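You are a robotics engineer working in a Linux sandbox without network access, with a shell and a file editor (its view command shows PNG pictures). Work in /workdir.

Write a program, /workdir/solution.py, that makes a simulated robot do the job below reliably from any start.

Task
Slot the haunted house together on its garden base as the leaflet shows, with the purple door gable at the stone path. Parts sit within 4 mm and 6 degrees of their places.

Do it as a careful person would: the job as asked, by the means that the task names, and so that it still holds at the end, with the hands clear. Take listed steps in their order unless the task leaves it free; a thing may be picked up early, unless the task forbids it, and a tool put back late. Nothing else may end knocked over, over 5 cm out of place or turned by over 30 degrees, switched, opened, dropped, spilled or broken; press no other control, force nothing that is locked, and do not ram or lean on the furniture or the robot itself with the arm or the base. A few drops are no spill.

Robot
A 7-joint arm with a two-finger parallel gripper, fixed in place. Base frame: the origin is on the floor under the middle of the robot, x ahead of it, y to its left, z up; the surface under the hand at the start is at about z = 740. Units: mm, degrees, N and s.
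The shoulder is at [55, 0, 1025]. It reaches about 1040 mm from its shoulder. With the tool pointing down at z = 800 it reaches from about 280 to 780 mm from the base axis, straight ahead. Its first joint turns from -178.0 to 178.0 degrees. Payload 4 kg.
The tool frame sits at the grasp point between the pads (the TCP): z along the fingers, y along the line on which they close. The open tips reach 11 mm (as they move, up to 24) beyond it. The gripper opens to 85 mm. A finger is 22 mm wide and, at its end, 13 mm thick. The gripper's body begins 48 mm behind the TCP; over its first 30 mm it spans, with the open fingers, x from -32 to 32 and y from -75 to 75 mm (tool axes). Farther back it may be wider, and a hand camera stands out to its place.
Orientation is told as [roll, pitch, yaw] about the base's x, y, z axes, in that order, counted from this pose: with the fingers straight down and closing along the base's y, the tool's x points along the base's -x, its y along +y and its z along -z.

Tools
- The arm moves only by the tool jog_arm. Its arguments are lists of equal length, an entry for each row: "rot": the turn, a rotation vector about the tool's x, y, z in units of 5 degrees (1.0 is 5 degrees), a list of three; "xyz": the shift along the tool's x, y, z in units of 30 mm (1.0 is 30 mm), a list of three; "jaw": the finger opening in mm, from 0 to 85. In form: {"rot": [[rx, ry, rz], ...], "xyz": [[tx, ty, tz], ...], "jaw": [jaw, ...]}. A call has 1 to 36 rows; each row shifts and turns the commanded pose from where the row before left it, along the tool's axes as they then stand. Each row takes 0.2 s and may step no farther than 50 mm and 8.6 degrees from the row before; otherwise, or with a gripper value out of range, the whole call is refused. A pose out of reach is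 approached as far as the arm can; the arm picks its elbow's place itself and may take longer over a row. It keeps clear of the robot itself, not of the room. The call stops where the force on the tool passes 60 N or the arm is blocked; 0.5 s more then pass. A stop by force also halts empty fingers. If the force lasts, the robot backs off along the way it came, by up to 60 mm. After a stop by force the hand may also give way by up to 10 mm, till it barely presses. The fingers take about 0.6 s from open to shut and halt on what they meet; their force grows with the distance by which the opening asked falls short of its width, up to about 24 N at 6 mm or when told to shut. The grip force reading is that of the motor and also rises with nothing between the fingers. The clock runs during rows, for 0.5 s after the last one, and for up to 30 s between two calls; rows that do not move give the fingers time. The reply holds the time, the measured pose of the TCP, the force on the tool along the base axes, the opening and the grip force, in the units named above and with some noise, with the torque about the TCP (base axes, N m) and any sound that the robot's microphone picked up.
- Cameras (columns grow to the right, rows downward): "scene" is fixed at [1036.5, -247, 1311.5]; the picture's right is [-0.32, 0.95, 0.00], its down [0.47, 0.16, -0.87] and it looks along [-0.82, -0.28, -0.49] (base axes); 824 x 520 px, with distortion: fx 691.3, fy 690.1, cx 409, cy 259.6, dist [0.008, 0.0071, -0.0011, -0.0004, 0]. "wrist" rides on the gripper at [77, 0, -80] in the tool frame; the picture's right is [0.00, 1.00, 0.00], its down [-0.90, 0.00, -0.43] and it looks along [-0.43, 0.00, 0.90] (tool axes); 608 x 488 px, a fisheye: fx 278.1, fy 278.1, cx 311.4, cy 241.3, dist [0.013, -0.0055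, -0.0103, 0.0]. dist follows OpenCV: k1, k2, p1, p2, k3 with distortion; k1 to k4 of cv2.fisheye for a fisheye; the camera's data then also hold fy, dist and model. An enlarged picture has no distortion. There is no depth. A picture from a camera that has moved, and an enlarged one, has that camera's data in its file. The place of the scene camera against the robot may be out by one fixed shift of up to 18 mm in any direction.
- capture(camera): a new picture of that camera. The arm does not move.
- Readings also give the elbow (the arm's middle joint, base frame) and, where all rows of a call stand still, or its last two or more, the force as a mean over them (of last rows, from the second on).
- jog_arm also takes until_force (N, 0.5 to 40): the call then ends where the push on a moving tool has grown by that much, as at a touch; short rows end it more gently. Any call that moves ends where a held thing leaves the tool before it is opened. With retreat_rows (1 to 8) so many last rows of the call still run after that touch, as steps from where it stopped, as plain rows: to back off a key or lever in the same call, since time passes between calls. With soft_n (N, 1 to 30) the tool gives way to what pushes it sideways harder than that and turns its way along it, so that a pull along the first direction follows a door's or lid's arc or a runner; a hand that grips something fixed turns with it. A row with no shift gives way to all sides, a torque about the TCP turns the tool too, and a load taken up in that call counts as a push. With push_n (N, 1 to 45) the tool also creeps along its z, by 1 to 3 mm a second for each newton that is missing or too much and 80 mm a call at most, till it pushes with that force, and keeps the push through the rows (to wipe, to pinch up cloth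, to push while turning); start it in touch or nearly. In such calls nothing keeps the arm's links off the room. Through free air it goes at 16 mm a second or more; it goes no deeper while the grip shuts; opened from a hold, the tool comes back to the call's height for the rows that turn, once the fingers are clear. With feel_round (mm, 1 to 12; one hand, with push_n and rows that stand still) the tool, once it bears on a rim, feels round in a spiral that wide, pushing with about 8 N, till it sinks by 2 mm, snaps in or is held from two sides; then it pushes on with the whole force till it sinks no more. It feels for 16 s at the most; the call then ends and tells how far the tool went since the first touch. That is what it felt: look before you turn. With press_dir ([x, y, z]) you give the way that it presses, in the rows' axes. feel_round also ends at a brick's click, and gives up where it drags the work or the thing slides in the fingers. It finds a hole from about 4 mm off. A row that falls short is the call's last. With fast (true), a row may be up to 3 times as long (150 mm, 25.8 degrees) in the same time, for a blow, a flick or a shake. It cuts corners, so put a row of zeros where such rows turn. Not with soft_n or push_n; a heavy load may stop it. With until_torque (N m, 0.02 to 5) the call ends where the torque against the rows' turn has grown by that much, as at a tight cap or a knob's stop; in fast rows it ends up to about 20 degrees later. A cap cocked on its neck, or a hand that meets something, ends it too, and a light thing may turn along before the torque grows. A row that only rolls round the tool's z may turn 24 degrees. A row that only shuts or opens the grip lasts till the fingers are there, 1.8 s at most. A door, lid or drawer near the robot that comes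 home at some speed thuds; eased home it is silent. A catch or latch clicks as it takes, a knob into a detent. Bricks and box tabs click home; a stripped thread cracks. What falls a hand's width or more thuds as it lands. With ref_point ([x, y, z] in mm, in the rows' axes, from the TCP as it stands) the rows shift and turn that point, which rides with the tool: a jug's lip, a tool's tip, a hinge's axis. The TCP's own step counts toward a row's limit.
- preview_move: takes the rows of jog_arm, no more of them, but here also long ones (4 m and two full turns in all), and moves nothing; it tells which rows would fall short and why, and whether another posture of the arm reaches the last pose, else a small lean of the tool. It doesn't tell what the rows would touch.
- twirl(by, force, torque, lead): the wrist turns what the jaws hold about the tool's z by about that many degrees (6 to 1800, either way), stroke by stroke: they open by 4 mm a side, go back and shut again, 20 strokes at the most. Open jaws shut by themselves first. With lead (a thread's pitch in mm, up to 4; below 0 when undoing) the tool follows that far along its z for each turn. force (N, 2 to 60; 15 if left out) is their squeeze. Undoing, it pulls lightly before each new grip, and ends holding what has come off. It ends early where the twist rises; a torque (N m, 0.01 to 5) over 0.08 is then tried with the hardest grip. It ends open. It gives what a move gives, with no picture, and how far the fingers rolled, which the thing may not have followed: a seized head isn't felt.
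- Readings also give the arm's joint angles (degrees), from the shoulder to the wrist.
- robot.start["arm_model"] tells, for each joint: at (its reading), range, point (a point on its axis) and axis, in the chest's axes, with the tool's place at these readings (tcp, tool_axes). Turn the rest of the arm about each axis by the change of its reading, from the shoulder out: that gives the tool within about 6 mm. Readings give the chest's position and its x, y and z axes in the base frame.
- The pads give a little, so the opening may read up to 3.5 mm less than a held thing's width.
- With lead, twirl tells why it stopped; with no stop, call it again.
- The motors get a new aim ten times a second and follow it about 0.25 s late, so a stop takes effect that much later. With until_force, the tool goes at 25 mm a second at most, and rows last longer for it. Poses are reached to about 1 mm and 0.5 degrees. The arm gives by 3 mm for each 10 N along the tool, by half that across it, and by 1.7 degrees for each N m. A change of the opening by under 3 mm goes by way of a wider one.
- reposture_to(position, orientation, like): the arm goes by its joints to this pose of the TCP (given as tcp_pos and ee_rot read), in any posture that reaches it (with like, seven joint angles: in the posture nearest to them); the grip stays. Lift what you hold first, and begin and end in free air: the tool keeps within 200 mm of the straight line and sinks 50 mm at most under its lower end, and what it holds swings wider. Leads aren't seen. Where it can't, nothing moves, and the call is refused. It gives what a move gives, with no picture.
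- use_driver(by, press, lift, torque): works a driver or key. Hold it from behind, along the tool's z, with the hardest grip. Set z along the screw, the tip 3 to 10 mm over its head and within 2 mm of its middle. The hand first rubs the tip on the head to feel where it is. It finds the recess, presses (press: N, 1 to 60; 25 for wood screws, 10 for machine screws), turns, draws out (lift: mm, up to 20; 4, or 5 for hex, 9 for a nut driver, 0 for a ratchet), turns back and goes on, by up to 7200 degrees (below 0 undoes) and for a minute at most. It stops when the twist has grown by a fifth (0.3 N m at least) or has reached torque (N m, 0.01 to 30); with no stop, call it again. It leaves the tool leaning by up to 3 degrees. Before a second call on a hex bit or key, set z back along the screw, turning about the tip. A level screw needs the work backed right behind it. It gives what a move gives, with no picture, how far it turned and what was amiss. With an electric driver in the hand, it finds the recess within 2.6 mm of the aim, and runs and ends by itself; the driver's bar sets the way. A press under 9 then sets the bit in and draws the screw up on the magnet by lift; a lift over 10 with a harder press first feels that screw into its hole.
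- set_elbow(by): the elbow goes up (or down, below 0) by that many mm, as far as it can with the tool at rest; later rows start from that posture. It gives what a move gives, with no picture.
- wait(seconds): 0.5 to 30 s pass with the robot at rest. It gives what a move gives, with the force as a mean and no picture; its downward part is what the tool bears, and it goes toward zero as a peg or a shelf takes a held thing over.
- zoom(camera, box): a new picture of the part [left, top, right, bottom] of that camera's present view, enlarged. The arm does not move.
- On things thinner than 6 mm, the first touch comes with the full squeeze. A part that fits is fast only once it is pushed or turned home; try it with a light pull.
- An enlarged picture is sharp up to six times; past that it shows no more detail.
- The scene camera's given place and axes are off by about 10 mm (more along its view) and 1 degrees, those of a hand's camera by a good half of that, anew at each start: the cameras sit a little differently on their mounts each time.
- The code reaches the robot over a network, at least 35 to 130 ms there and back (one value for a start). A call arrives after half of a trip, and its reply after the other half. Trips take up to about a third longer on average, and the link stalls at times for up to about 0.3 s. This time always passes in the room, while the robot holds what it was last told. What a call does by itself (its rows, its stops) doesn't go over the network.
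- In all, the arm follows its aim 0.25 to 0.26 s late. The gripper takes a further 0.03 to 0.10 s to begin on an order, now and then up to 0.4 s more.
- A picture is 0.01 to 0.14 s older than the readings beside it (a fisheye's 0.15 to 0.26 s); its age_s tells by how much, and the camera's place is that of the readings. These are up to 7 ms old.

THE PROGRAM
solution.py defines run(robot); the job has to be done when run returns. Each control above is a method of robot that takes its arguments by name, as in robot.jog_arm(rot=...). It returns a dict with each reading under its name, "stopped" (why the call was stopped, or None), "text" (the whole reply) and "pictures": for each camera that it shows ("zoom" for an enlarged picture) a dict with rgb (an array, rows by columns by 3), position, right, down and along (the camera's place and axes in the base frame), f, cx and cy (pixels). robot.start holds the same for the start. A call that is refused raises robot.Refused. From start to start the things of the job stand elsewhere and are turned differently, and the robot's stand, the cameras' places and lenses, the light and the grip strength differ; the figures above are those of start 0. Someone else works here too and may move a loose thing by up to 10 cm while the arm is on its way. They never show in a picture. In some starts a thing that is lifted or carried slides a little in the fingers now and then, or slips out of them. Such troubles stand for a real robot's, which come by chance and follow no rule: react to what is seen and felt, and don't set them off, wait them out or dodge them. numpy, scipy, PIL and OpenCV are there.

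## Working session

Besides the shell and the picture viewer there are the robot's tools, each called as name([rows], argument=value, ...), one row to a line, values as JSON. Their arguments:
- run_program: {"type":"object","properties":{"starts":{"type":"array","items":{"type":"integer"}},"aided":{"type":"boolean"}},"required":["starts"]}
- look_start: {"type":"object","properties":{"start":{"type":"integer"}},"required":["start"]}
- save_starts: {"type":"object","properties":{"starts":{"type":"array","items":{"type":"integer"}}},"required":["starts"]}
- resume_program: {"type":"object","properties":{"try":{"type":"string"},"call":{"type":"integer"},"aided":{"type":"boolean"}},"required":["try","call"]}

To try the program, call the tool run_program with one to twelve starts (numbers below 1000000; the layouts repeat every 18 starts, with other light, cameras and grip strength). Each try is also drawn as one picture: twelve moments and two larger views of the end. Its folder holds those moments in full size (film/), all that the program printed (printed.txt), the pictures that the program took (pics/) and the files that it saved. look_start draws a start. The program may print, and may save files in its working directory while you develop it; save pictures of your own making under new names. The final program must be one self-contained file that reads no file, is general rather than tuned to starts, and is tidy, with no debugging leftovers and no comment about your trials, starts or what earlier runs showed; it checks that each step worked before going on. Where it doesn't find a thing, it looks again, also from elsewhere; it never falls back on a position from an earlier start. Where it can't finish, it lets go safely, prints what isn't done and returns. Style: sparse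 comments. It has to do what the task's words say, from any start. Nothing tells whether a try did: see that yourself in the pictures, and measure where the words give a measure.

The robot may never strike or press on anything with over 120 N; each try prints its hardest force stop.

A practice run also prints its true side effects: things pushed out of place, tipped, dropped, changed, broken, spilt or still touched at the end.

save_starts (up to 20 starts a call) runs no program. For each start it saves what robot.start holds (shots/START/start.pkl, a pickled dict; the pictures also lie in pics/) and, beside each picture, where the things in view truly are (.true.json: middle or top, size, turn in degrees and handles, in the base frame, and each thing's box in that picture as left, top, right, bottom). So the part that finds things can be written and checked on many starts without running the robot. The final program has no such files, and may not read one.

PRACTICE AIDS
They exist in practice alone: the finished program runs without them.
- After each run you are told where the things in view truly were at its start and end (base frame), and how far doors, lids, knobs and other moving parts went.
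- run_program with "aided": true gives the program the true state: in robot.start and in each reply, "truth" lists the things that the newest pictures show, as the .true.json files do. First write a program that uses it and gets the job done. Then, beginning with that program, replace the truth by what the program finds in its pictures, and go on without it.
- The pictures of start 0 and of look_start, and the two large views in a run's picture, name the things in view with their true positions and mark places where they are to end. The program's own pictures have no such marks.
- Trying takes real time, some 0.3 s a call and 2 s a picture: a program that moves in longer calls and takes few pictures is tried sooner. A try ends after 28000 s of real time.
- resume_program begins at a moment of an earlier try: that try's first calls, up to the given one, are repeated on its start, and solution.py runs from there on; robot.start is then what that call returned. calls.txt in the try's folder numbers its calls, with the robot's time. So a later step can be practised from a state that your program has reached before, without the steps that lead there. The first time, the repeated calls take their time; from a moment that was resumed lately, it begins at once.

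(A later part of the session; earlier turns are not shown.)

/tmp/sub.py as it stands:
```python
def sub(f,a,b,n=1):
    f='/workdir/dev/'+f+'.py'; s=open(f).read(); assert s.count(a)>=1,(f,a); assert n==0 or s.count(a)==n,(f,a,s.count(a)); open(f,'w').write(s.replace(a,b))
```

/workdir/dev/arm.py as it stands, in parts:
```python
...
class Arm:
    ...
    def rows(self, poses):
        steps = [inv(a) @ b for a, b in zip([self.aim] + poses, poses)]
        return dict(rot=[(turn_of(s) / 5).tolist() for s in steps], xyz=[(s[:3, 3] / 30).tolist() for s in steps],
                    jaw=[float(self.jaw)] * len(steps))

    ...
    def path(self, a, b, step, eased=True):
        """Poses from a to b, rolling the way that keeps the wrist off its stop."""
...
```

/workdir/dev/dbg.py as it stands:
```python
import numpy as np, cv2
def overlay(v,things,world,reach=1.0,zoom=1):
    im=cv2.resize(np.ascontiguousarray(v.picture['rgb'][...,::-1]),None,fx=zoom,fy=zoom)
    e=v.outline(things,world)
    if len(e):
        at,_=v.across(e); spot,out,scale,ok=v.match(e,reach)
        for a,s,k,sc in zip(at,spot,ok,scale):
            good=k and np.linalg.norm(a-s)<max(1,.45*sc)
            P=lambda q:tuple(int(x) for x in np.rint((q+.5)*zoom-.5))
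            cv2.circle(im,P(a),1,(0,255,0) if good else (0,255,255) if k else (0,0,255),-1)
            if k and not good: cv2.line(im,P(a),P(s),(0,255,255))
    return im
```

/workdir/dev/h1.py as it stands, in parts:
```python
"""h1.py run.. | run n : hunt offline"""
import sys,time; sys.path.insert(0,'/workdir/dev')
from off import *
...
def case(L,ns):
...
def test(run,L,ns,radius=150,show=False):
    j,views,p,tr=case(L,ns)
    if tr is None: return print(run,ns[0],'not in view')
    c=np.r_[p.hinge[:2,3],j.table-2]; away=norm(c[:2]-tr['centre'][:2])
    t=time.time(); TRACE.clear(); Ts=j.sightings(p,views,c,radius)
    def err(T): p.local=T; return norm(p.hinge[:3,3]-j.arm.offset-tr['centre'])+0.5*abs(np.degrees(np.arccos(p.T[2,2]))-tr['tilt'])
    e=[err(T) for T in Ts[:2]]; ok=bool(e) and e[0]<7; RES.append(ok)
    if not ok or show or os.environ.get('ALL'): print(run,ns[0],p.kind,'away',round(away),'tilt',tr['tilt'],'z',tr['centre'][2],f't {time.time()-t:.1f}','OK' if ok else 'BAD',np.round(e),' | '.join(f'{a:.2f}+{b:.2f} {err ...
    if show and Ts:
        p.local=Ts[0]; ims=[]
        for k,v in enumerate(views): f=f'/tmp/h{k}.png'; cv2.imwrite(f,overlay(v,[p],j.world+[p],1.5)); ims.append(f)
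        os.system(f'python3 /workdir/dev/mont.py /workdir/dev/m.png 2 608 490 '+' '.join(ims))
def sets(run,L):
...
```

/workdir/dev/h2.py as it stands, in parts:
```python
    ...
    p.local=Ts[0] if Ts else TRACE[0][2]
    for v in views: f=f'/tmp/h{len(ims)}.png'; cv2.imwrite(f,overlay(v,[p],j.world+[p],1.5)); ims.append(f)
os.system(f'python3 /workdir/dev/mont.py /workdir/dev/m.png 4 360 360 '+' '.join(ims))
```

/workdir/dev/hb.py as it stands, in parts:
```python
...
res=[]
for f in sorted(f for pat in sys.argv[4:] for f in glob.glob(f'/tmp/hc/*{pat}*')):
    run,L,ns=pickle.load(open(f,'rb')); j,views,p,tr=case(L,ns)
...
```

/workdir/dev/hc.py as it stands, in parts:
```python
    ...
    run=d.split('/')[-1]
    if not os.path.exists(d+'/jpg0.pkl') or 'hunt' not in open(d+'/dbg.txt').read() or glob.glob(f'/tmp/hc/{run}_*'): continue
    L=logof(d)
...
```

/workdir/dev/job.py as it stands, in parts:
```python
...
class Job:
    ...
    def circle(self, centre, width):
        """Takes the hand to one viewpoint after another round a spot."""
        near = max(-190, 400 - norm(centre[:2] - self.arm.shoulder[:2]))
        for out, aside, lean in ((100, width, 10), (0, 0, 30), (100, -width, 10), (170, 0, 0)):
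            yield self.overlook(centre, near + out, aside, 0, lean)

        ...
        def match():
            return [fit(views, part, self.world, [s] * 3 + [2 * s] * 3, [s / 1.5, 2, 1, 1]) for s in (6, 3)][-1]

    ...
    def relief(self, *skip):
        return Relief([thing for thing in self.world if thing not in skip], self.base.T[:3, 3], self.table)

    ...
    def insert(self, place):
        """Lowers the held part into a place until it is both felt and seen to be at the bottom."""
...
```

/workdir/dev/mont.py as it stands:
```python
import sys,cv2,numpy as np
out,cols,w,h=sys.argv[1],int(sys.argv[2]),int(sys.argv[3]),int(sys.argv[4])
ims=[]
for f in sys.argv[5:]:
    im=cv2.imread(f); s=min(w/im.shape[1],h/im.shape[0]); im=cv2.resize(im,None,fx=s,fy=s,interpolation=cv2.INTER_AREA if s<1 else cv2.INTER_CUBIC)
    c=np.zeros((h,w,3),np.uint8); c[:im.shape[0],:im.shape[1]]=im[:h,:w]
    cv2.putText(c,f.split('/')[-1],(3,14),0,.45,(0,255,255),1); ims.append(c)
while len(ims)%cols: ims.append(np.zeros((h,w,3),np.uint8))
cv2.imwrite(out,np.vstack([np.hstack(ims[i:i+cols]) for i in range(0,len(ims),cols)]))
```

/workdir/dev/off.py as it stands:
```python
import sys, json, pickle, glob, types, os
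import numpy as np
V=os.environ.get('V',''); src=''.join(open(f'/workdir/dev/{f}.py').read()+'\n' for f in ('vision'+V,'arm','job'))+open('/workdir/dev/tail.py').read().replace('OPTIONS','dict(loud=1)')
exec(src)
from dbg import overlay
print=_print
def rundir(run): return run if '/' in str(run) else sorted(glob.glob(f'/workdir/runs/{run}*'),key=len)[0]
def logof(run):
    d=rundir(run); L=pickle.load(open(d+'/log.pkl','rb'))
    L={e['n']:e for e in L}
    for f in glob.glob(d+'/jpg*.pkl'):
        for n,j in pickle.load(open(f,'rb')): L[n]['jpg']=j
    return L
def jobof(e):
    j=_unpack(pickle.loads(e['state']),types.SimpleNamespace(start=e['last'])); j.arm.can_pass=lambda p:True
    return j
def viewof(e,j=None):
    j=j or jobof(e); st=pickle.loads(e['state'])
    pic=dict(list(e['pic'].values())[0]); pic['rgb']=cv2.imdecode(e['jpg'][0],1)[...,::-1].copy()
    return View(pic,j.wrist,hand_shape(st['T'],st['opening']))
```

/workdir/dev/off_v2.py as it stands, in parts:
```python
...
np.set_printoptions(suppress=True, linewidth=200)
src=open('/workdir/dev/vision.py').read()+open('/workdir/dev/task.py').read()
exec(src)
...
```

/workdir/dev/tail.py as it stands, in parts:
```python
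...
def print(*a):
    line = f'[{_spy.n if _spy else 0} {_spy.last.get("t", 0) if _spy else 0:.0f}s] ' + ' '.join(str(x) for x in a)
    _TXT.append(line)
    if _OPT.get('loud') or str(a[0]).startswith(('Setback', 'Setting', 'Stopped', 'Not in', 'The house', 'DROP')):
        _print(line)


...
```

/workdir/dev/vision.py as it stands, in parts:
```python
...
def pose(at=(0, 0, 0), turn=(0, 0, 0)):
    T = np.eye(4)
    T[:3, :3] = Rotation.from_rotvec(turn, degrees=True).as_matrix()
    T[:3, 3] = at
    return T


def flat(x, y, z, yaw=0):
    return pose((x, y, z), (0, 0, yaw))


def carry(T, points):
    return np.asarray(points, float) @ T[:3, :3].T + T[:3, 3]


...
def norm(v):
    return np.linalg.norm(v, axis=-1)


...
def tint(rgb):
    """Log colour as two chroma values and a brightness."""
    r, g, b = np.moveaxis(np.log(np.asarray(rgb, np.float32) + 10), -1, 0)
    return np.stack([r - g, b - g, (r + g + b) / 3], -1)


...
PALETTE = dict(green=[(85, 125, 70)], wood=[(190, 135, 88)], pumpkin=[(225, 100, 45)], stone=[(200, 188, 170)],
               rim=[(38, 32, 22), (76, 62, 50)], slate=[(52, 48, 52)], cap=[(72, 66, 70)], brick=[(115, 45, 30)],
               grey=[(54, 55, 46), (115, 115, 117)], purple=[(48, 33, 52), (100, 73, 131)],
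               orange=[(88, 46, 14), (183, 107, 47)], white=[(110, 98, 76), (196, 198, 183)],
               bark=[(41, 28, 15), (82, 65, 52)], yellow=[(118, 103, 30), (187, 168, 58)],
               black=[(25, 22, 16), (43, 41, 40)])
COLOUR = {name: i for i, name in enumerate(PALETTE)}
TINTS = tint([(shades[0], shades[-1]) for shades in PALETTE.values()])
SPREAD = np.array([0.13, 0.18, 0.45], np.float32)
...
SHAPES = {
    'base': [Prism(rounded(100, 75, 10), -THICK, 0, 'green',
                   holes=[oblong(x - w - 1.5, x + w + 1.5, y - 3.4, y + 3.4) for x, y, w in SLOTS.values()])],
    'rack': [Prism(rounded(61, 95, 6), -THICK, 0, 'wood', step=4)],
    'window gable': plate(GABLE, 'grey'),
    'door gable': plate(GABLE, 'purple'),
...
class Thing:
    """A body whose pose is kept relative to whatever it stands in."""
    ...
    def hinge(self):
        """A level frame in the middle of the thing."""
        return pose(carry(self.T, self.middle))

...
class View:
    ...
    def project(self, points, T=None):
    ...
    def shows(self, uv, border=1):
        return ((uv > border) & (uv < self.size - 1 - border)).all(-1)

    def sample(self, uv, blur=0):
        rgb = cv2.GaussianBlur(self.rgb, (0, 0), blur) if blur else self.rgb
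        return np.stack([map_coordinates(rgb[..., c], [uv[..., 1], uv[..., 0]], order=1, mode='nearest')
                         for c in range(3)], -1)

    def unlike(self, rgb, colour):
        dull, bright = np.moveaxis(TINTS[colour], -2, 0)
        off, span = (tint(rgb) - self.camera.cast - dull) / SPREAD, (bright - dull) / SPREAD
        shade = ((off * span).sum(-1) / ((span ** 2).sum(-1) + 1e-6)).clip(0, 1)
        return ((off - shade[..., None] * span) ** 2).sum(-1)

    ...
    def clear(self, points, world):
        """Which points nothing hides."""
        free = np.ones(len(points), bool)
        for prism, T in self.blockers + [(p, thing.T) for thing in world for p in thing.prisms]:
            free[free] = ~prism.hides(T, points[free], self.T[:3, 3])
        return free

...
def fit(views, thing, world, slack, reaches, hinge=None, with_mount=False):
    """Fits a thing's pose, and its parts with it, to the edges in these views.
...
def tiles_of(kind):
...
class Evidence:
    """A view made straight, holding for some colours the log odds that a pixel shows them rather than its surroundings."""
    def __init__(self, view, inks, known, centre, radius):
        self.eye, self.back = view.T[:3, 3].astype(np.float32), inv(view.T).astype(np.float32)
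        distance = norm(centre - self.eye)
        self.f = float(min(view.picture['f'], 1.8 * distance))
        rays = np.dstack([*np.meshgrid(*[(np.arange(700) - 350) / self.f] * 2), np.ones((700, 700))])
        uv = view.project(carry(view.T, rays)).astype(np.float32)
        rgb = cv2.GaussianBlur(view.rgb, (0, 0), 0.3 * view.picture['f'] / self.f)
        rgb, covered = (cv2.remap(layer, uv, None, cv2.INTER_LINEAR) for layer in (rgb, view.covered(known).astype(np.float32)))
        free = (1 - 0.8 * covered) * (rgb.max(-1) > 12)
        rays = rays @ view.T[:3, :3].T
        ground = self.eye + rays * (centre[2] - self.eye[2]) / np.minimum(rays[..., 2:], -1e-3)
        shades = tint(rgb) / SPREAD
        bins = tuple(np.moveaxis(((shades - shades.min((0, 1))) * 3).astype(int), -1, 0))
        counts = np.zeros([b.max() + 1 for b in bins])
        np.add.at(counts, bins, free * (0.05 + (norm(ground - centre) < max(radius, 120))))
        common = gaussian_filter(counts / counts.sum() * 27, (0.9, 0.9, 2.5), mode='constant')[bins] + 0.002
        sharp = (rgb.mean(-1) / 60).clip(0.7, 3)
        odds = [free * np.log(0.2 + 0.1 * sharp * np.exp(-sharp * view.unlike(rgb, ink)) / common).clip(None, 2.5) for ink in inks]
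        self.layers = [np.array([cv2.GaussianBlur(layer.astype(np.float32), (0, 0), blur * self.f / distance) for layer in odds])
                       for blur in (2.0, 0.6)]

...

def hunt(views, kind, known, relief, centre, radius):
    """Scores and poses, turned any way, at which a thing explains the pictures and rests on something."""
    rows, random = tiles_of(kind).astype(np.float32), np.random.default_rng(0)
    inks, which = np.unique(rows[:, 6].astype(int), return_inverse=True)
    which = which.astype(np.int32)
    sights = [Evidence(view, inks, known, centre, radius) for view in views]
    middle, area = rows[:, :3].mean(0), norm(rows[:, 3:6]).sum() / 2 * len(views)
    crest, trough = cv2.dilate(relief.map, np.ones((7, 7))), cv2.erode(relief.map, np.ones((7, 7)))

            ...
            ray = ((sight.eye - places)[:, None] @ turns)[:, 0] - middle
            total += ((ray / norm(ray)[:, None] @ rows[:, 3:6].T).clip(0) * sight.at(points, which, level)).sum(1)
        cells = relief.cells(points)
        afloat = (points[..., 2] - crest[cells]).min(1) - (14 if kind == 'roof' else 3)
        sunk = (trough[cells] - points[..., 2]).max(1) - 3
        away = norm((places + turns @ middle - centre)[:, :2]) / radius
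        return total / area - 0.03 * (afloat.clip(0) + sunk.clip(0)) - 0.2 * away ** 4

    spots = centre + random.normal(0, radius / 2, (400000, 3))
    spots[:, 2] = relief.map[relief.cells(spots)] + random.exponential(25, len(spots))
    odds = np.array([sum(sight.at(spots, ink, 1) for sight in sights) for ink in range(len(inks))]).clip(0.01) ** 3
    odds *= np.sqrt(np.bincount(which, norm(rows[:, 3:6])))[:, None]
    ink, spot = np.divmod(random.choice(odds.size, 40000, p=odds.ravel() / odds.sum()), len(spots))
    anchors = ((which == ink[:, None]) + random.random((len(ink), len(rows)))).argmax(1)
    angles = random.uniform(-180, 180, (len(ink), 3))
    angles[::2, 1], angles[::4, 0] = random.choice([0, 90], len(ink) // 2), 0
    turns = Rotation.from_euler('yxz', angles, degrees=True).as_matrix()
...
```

```bash
cd /workdir; cat > dev/t23.py <<'E'
"""tints at true tiles in the hunt views; true pose from truth + fit"""
import sys,collections; sys.path.insert(0,'/workdir/dev')
from h1 import *
np.set_printoptions(precision=2,suppress=True)
names=list(PALETTE); out={}
for d in sorted({f.split('/')[-1].rsplit('_',2)[0] for f in glob.glob('/tmp/hc/*')}):
    dd='/workdir/runs/'+d; full={e['n']:e for e in pickle.load(open(dd+'/log.pkl','rb'))}; txt=open(dd+'/dbg.txt').read().split('\n')
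    for f in sorted(glob.glob(f'/tmp/hc/{d}_*')):
        run,L,ns=pickle.load(open(f,'rb')); j,views,p,tr=case(L,ns); T=None
        def err(T): p.local=T; return norm(p.hinge[:3,3]-j.arm.offset-tr['centre'])+0.5*abs(np.degrees(np.arccos(min(1,p.T[2,2])))-tr['tilt'])
        for line in txt:
            m=re.match(r'\[(\d+) \d+s\] inspect (\D+) (\S+)',line)
            if m and ns[-1]<int(m[1])<ns[-1]+60 and float(m[3])>0.5 and int(m[1])+1 in full and m[2]==p.kind:
                k=jobof(full[int(m[1])+1])
                for q in k.parts:
                    if q.kind==p.kind and T is None and err(q.T)<5: T=q.T
        if T is None and '212_' in f:
            c=np.r_[tr['centre']]+j.arm.offset
            best=[]
            for yaw in (173,-7):
                for fl in (90,-90):
                    p.local=flat(*c,yaw)@pose(turn=(fl,0,0))@pose(-p.middle); best.append((fit(views,p,j.world+[p],[4]*3+[5]*3,[4,2,1,1]),p.local))
            T=max(best,key=SCORE)[1]
        if T is not None: out[os.path.basename(f)]=T
pickle.dump(out,open('/tmp/true_T.pkl','wb')); print(len(out))
E
sed -i '2i import re' dev/t23.py; OMP_NUM_THREADS=1 python3 dev/t23.py
cat > dev/t24.py <<'E'
import sys,collections; sys.path.insert(0,'/workdir/dev')
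from h1 import *
np.set_printoptions(precision=2,suppress=True)
names=list(PALETTE); D=collections.defaultdict(list)
for f,T in pickle.load(open('/tmp/true_T.pkl','rb')).items():
    run,L,ns=pickle.load(open('/tmp/hc/'+f,'rb')); j,views,p,tr=case(L,ns); p.local=T; rows=tiles_of(p.kind)
    for v in views:
        P=carry(p.T,rows[:,:3]); N=rows[:,3:6]@p.T[:3,:3].T; N/=norm(N)[:,None]; s=v.T[:3,3]-P
        ok=((s*N).sum(1)/norm(s)>0.4)&v.shows(v.project(P),3); ok[ok]=v.clear(P[ok]+0.5*N[ok],j.world+[p])
        t=(tint(v.sample(v.project(P),0.5))-j.wrist.cast)
        for c in np.unique(rows[ok,6]).astype(int):
            for lab,sel in (('up',N[:,2]>0.7),('side',N[:,2]<0.7)):
                q=ok&(rows[:,6]==c)&sel
                if q.sum()>1: D[names[c],lab].append(np.median(t[q],0))
pickle.dump(dict(D),open('/tmp/D.pkl','wb'))
import cv2
im=np.full((3*420,4*420,3),255,np.uint8)
for i,c in enumerate(['orange','white','bark','purple','grey','yellow']):
    for k,(a,b) in enumerate(((0,1),(2,0))):
        x0,y0=(i%2*2+k)*420,i//2*420; mid=TINTS[COLOUR[c]].mean(0)/SPREAD
        def px(t): u=(t/SPREAD-mid)*60; return int(x0+210+u[a]),int(y0+210-u[b])
        cv2.rectangle(im,(x0,y0),(x0+419,y0+419),(0,0,0)); cv2.putText(im,f'{c} {"rg bg br".split()[a]}>{"rg bg br".split()[b]}',(x0+5,y0+20),0,0.6,(0,0,0))
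        for lab,col in (('up',(0,0,255)),('side',(255,0,0))):
            for t in D[c,lab]: cv2.circle(im,px(t),2,col,-1)
        cv2.line(im,px(TINTS[COLOUR[c],0]),px(TINTS[COLOUR[c],1]),(0,160,0),2)
        cv2.line(im,px(TINTS[COLOUR[c],1]),px(tint(np.array(PALETTE[c][1])+30)),(0,200,255),2)
        cv2.circle(im,px(TINTS[COLOUR[c],1]),int(60/np.sqrt(2.5)),(160,160,160),1)
cv2.imwrite('/workdir/dev/m.png',im)
E
OMP_NUM_THREADS=1 python3 dev/t24.py
```

```text
146
```

View /workdir/dev/m.png

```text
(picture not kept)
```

```bash
cd /workdir; cp dev/final_v2.py solution.py; cp dev/vision.py dev/vision_v9.py; cp dev/job.py dev/job_v9.py; cp dev/arm.py dev/arm_v9.py; ls /tmp/hc | wc -l; ls /tmp/true_T.pkl /tmp/D.pkl /tmp/sub.py; python3 - <<'E'
import pickle,numpy as np
D=pickle.load(open('/tmp/D.pkl','rb'))
def rgb(m):
    g=m[2]-(m[0]+m[1])/3
    return (np.exp([g+m[0],g,g+m[1]])-10).round()
for k in sorted(D):
    a=np.array(D[k]); o=np.argsort(a[:,1]); n=len(a)
    print(k,n,[rgb(np.median(a[o[int(p*n):max(int(q*n),int(p*n)+1)]],0)).tolist() for p,q in ((0,.2),(.4,.6),(.8,1))])
E
```

```text
150
/tmp/D.pkl
/tmp/sub.py
/tmp/true_T.pkl
('bark', 'side') 1 [[47.0, 34.0, 21.0], [47.0, 34.0, 21.0], [47.0, 34.0, 21.0]]
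('bark', 'up') 20 [[71.0, 51.0, 34.0], [86.0, 69.0, 52.0], [95.0, 80.0, 65.0]]
('black', 'side') 17 [[59.0, 59.0, 39.0], [28.0, 23.0, 16.0], [37.0, 33.0, 29.0]]
('black', 'up') 199 [[83.0, 80.0, 72.0], [65.0, 64.0, 62.0], [64.0, 61.0, 61.0]]
('grey', 'side') 34 [[72.0, 70.0, 62.0], [106.0, 105.0, 102.0], [111.0, 110.0, 108.0]]
('grey', 'up') 163 [[130.0, 131.0, 130.0], [143.0, 143.0, 145.0], [141.0, 141.0, 145.0]]
('orange', 'up') 48 [[185.0, 107.0, 48.0], [201.0, 122.0, 61.0], [196.0, 131.0, 76.0]]
('purple', 'side') 18 [[73.0, 47.0, 75.0], [69.0, 44.0, 74.0], [102.0, 70.0, 130.0]]
('purple', 'up') 164 [[123.0, 95.0, 157.0], [127.0, 94.0, 163.0], [129.0, 93.0, 169.0]]
('rim', 'side') 300 [[77.0, 61.0, 40.0], [81.0, 72.0, 57.0], [73.0, 60.0, 71.0]]
('rim', 'up') 121 [[80.0, 73.0, 54.0], [82.0, 70.0, 55.0], [80.0, 68.0, 60.0]]
('white', 'side') 6 [[97.0, 100.0, 73.0], [94.0, 96.0, 73.0], [136.0, 125.0, 100.0]]
('white', 'up') 36 [[200.0, 203.0, 186.0], [200.0, 211.0, 199.0], [206.0, 219.0, 210.0]]
('yellow', 'side') 48 [[132.0, 111.0, 28.0], [188.0, 163.0, 47.0], [126.0, 103.0, 40.0]]
('yellow', 'up') 373 [[200.0, 188.0, 74.0], [208.0, 202.0, 95.0], [203.0, 202.0, 109.0]]
```

```bash
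cd /workdir; cat /tmp/sub.py; python3 - <<'E'
exec(open('/tmp/sub.py').read())
sub('vision',"""yellow=[(118, 103, 30), (187, 168, 58)],""","""yellow=[(118, 103, 30), (200, 190, 75)],""")
sub('vision',"""TINTS = tint([(shades[0], shades[-1]) for shades in PALETTE.values()])""",
"""SHEEN = 45
TINTS = tint([(shades[0], shades[-1], np.add(shades[-1], SHEEN)) for shades in PALETTE.values()])""")
sub('vision',"""    def unlike(self, rgb, colour):
        dull, bright = np.moveaxis(TINTS[colour], -2, 0)
""","""    def unlike(self, rgb, colour, shiny=False):
        dull, bright = np.moveaxis(TINTS[colour], -2, 0)[shiny:shiny + 2]
""")
sub('vision',"""        odds = [free * np.log(0.2 + 0.1 * sharp * np.exp(-sharp * view.unlike(rgb, ink)) / common).clip(None, 2.5) for ink in inks]
""","""        offs = [np.minimum(view.unlike(rgb, ink), view.unlike(rgb, ink, shiny=True)) for ink in inks]
        odds = [free * np.log(0.2 + 0.1 * sharp * np.exp(-sharp * off) / common).clip(None, 2.5) for off in offs]
""")
E
grep -n "TINTS" dev/vision.py dev/job.py
export OMP_NUM_THREADS=1; (timeout 570 python3 dev/hb.py - 1 0 _side _ghost _tree > /tmp/b_1_0.txt & timeout 570 python3 dev/hb.py - 1.1 15 _side _ghost _tree > /tmp/b_1_15.txt; wait); paste <(cut -d' ' -f1-6 /tmp/b_0_0.txt) <(cut -d' ' -f2,4,6 /tmp/b_1_0.txt) <(cut -d' ' -f2,4,6 /tmp/b_1_15.txt); tail -qn1 /tmp/b_1_*
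```

```text
def sub(f,a,b,n=1):
    f='/workdir/dev/'+f+'.py'; s=open(f).read(); assert s.count(a)>=1,(f,a); assert n==0 or s.count(a)==n,(f,a,s.count(a)); open(f,'w').write(s.replace(a,b))
dev/vision.py:80:TINTS = tint([(shades[0], shades[-1], np.add(shades[-1], SHEEN)) for shades in PALETTE.values()])
dev/vision.py:344:        dull, bright = np.moveaxis(TINTS[colour], -2, 0)[shiny:shiny + 2]
dev/job.py:206:        self.wrist.cast = np.median([tint(v.sample(v.project(lawn))) for v in wide], (0, 1)) - TINTS[COLOUR['green'], 0]
019_start109_174_ghost 2 good 1.06 bad 0.74	2 1.11 0.80	2 1.20 0.87
019_start109_242_tree 2 good 1.44 bad 0.82	2 1.55 0.92	2 1.52 0.94
019_start111_299_side 2 good 0.88 bad 0.15	2 2.24 1.51	2 2.23 1.47
019_start111_443_ghost 2 good 1.44 bad 0.76	2 1.55 0.87	2 1.51 0.97
019_start111_492_tree 2 good 1.38 bad 0.82	2 1.43 0.87	2 1.33 0.77
019_start113_142_side 2 good 1.30 bad 0.54	2 2.25 1.46	2 2.20 1.41
019_start113_165_side 2 good 1.28 bad 0.53	2 2.32 1.57	2 2.34 1.49
019_start113_306_ghost 2 good 0.91 bad 0.67	2 0.99 0.75	2 0.90 0.71
019_start113_388_tree 2 good 1.43 bad 0.84	2 1.54 0.95	2 1.46 0.86
019_start114_146_side 2 good 1.52 bad 0.80	2 2.30 1.58	2 2.32 1.60
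019_start114_290_ghost 2 good 1.74 bad 1.08	2 1.80 1.14	2 1.64 1.07
019_start114_319_ghost 2 good 1.77 bad 0.97	2 1.85 1.05	2 1.53 0.82
019_start114_405_tree 2 good 1.33 bad 0.80	2 1.47 0.93	2 1.44 0.90
019_start115_112_side 2 good 0.95 bad 0.26	2 2.39 1.70	2 1.95 1.13
019_start115_135_side 0 good -9.00 bad 0.07	2 2.38 1.67	2 1.36 0.71
019_start115_158_side 2 good 0.87 bad 0.11	2 2.29 1.51	2 1.56 0.80
019_start115_181_side 2 good 0.91 bad 0.14	2 2.25 1.48	2 1.69 0.93
019_start115_204_side 2 good 0.90 bad 0.16	2 2.28 1.54	2 1.53 0.82
019_start115_237_ghost 2 good 1.12 bad 0.47	2 1.17 0.73	0 -9.00 0.72
019_start115_260_ghost 0 good -9.00 bad 0.36	0 -9.00 0.65	0 -9.00 0.58
019_start115_283_ghost 2 good 0.91 bad 0.29	0 -9.00 0.62	0 -9.00 0.55
019_start115_306_ghost 0 good -9.00 bad 0.39	0 -9.00 0.66	0 -9.00 0.56
019_start115_329_ghost 0 good -9.00 bad 0.36	0 -9.00 0.65	0 -9.00 0.59
019_start115_361_tree 2 good 1.21 bad 0.90	2 1.23 0.90	2 1.17 0.87
019_start119_233_ghost 2 good 1.71 bad 1.13	2 1.81 1.24	0 -9.00 0.51
019_start119_328_tree 2 good 1.39 bad 0.82	2 1.42 0.85	2 1.43 0.88
019_start119_93_side 2 good 1.36 bad 0.61	2 1.91 1.16	2 1.97 1.23
019_start121_113_side 2 good 1.01 bad 0.25	2 2.28 1.51	2 2.17 1.39
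019_start121_248_ghost 1 good -9.00 bad 0.36	2 1.02 0.65	2 0.89 0.57
019_start121_287_tree 2 good 1.47 bad 0.92	2 1.53 0.99	2 1.45 0.92
029_start212_94_side 0 good -9.00 bad 0.01	2 2.08 1.45	2 1.03 0.65
029_start216_188_ghost 2 good 0.62 bad 0.35	2 0.69 0.54	2 0.63 0.33
029_start216_216_ghost 2 good 0.71 bad 0.34	2 0.73 0.36	
029_start218_178_ghost 2 good 0.81 bad 0.58		
029_start218_210_ghost 2 good 1.62 bad 0.92		
SUM - 1.0 0.0 [ 5		
029_start216_216_ghost 2 good 0.73 bad 0.36 tilt 0 t 22.3
029_start216_188_ghost 2 good 0.63 bad 0.33 tilt 0 t 19.5
```

```bash
cd /workdir; cat > dev/t25.py <<'E'
"""evidence maps round the true place"""
import sys,collections; sys.path.insert(0,'/workdir/dev')
from h1 import *
np.set_printoptions(precision=2,suppress=True)
TT=pickle.load(open('/tmp/true_T.pkl','rb')); rowsim=[]
for pat in sys.argv[1:]:
    f=glob.glob(f'/tmp/hc/*{pat}*')[0]; run,L,ns=pickle.load(open(f,'rb')); j,views,p,tr=case(L,ns)
    c=np.r_[p.hinge[:2,3],j.table-2]; rows=tiles_of(p.kind); inks=np.unique(rows[:,6].astype(int)); top=[];bot=[]
    main=list(inks).index(int(SHAPES[p.kind][0].edges[0,12]))
    for v in views:
        ev=Evidence(v,inks,[t for t in j.world if isinstance(t,Part)],c,150); at=np.array(tr['centre'])+j.arm.offset
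        uv=v.project(at); x,y,z=carry(ev.back,at); u=np.array([x,y])*ev.f/z+350
        print(pat,v.sample(uv[None],1)[0].round(),(tint(v.sample(uv[None],1)[0])-v.camera.cast))
        top.append(cv2.resize(cv2.getRectSubPix(v.rgb.astype(np.uint8)[...,::-1].copy(),(120,120),tuple(uv)),(200,200)))
        g=cv2.getRectSubPix(ev.layers[1][main],(130,130),tuple(u)); top.append(cv2.resize(np.dstack([((g+1.6)*60).clip(0,255).astype(np.uint8)]*3),(200,200)))
    rowsim.append(np.hstack(top))
cv2.imwrite('/workdir/dev/m.png',np.vstack(rowsim))
E
OMP_NUM_THREADS=1 python3 dev/t25.py 115_260 119_233 121_248 113_306 216_188
```

```text
115_260 [254. 255. 241.] [-0.07 -0.04  5.41]
115_260 [225. 223. 210.] [-0.06 -0.05  5.28]
115_260 [255. 255. 246.] [-0.06 -0.02  5.42]
115_260 [241. 238. 222.] [-0.05 -0.06  5.34]
119_233 [255. 240. 219.] [-0.04 -0.06  5.39]
119_233 [245. 230. 211.] [-0.03 -0.06  5.36]
119_233 [240. 225. 206.] [-0.03 -0.06  5.33]
119_233 [243. 225. 202.] [-0.02 -0.08  5.33]
121_248 [147. 135. 112.] [ 0.07 -0.18  4.89]
121_248 [138. 126. 105.] [ 0.07 -0.17  4.83]
121_248 [138. 130. 104.] [ 0.05 -0.2   4.83]
121_248 [117. 109.  89.] [ 0.06 -0.19  4.68]
113_306 [127. 111.  89.] [ 0.07 -0.2   4.84]
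113_306 [155. 138. 110.] [ 0.06 -0.19  5.03]
113_306 [101.  85.  67.] [ 0.1 -0.2  4.6]
113_306 [126. 115.  89.] [ 0.03 -0.22  4.85]
216_188 [70. 59. 43.] [ 0.05 -0.27  4.17]
216_188 [123. 103.  80.] [ 0.07 -0.22  4.68]
216_188 [98. 90. 67.] [-0.01 -0.25  4.52]
216_188 [81. 75. 53.] [-0.02 -0.29  4.33]
```

View /workdir/dev/m.png

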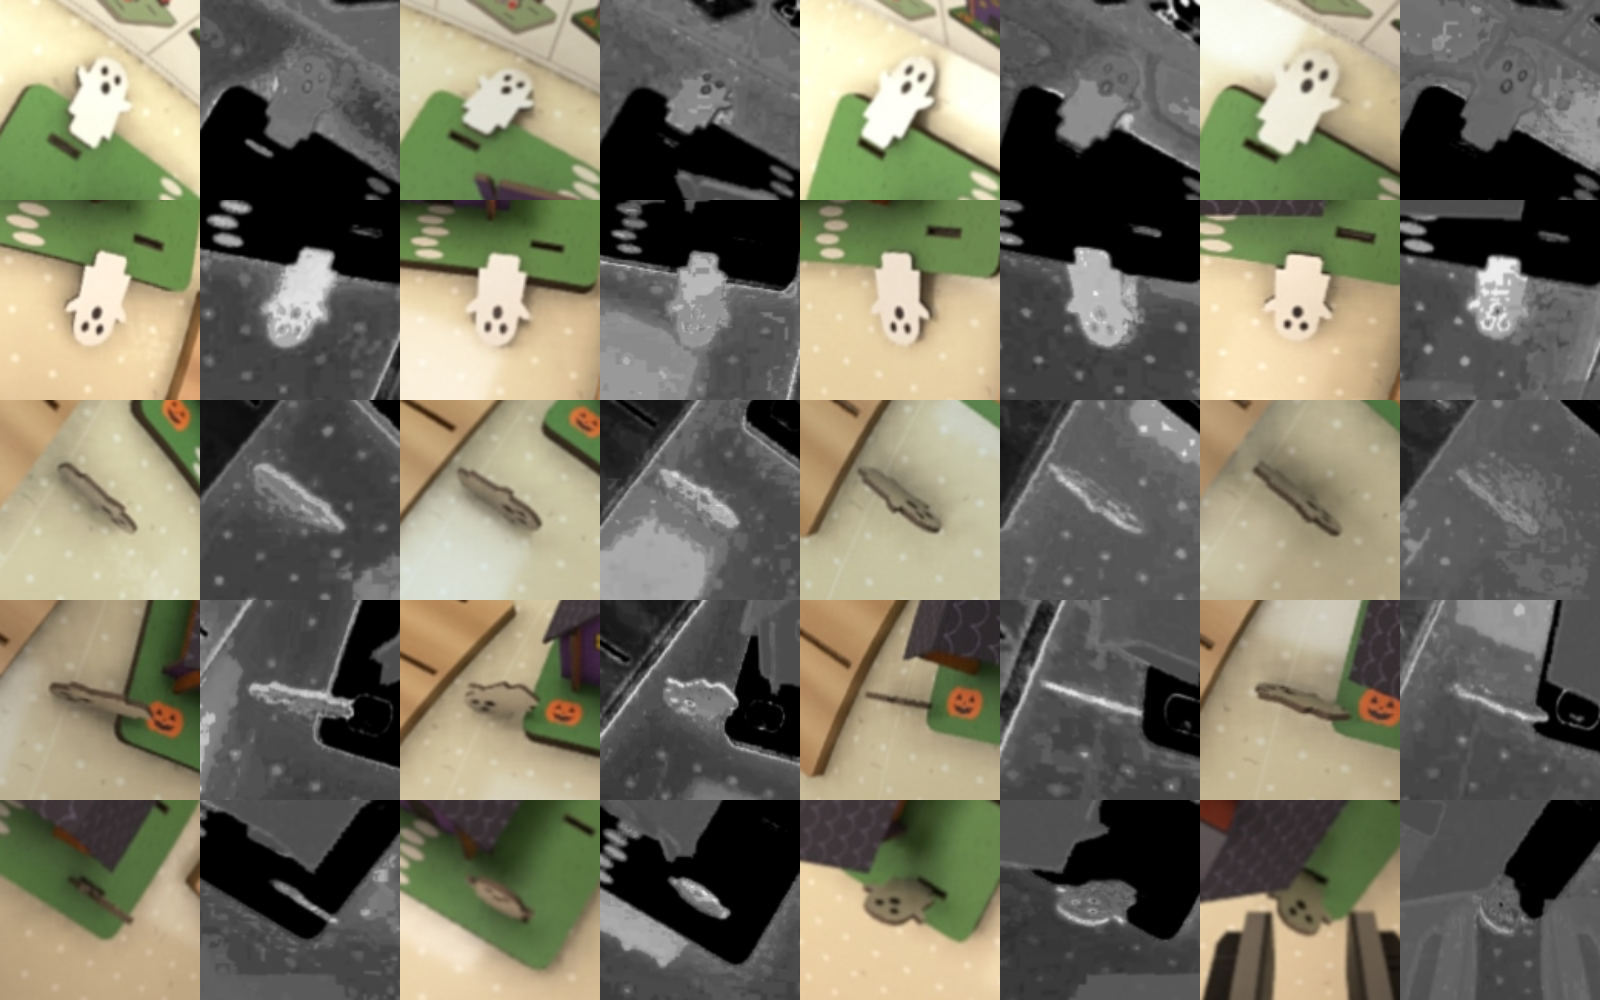

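```bash
cd /workdir; for w in 90 200; do cat > dev/var_e$w.py <<E
_t=tiles_of
def tiles_of(kind):
    r=_t(kind)
    if kind=='ghost':
        k=r[:,6]==COLOUR['black']; r[k,4]=np.sign(r[k,4])*$w
    return r
E
done
export OMP_NUM_THREADS=1; (timeout 570 python3 dev/hb.py e90 1 0 _ghost > /tmp/b_e90.txt & timeout 570 python3 dev/hb.py e200 1 0 _ghost > /tmp/b_e200.txt; wait); paste <(grep ghost /tmp/b_1_0.txt | cut -d' ' -f1,2,4,6 ) <(cut -d' ' -f2,4,6 /tmp/b_e90.txt) <(cut -d' ' -f2,4,6 /tmp/b_e200.txt)
```

```text
019_start109_174_ghost 2 1.11 0.80	2 1.04 0.69	2 0.98 0.66
019_start111_443_ghost 2 1.55 0.87	2 1.61 0.93	2 1.68 1.00
019_start113_306_ghost 2 0.99 0.75	2 0.94 0.73	2 0.89 0.52
019_start114_290_ghost 2 1.80 1.14	2 1.81 1.16	2 1.84 1.19
019_start114_319_ghost 2 1.85 1.05	2 1.87 1.07	2 1.89 1.09
019_start115_237_ghost 2 1.17 0.73	0 -9.00 0.88	0 -9.00 1.00
019_start115_260_ghost 0 -9.00 0.65	0 -9.00 0.66	0 -9.00 0.77
019_start115_283_ghost 0 -9.00 0.62	0 -9.00 0.73	0 -9.00 0.73
019_start115_306_ghost 0 -9.00 0.66	0 -9.00 0.63	0 -9.00 0.74
019_start115_329_ghost 0 -9.00 0.65	0 -9.00 0.67	0 -9.00 0.73
019_start119_233_ghost 2 1.81 1.24	2 1.88 1.30	2 1.97 1.39
019_start121_248_ghost 2 1.02 0.65	2 0.85 0.64	2 0.82 0.44
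029_start216_188_ghost 2 0.69 0.54	2 0.70 0.56	2 0.69 0.42
029_start216_216_ghost 2 0.73 0.36	2 0.72 0.35	2 0.74 0.37
	2 0.82 0.65	2 0.75 0.59
	2 1.86 1.16	2 1.88 1.17
	e90 0.0 5	e200 0.0 5
```

```bash
cd /workdir; cat > dev/t26.py <<'E'
import sys,time; sys.path.insert(0,'/workdir/dev')
from h1 import *
import off
TT=pickle.load(open('/tmp/true_T.pkl','rb'))
src=open('/workdir/dev/vision.py').read(); s=src[src.index('def hunt('):].replace("    spots = centre +","    global SC\n    SC = score\n    spots = centre +")
exec(s,off.__dict__)
if sys.argv[1]!='-': exec(open(f'/workdir/dev/var_{sys.argv[1]}.py').read(),off.__dict__)
ims=[]
for pat in sys.argv[2:]:
    f=glob.glob(f'/tmp/hc/*{pat}*')[0]; run,L,ns=pickle.load(open(f,'rb')); j,views,p,tr=case(L,ns)
    c=np.r_[p.hinge[:2,3],j.table-2]; G=off.hunt(views,p.kind,[t for t in j.world if isinstance(t,Part)],j.relief(p),c,150)
    T=TT.get(os.path.basename(f))
    if T is None: T=[t for k,t in TT.items() if k.startswith(run) and p.kind in k][0]
    print(pat,'true',off.SC(T[None,:3,:3],T[None,:3,3],0).round(2),off.SC(T[None,:3,:3],T[None,:3,3],1).round(2),[(round(float(s),2),(carry(g,p.middle)-tr['centre']).round().tolist()) for s,g in G])
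    things=[Thing(p.kind,g) for _,g in G]
    for v in views[:3]: ims.append(f'/tmp/h{len(ims)}.png'); cv2.imwrite(ims[-1],overlay(v,things,j.world,1.5))
os.system(f'python3 /workdir/dev/mont.py /workdir/dev/m.png 3 608 490 '+' '.join(ims))
E
OMP_NUM_THREADS=1 python3 dev/t26.py - 115_260 115_283
```

```text
115_260 true [0.08] [0.12] [(0.31, [42.0, -66.0, 20.0]), (0.31, [39.0, -79.0, 20.0]), (0.29, [38.0, -86.0, 15.0]), (0.28, [41.0, -79.0, 21.0]), (0.27, [44.0, -80.0, 19.0]), (0.27, [38.0, -86.0, 14.0]), (0.26, [35.0, -86.0, 14.0]), (0.26, [38.0, -80.0, 16.0])]
115_283 true [0.09] [0.13] [(0.31, [42.0, -67.0, 21.0]), (0.28, [41.0, -77.0, 19.0]), (0.27, [42.0, -76.0, 23.0]), (0.26, [38.0, -89.0, 15.0]), (0.25, [44.0, -80.0, 19.0]), (0.25, [41.0, -85.0, 17.0]), (0.25, [37.0, -85.0, 22.0]), (0.24, [38.0, -77.0, 18.0])]
```

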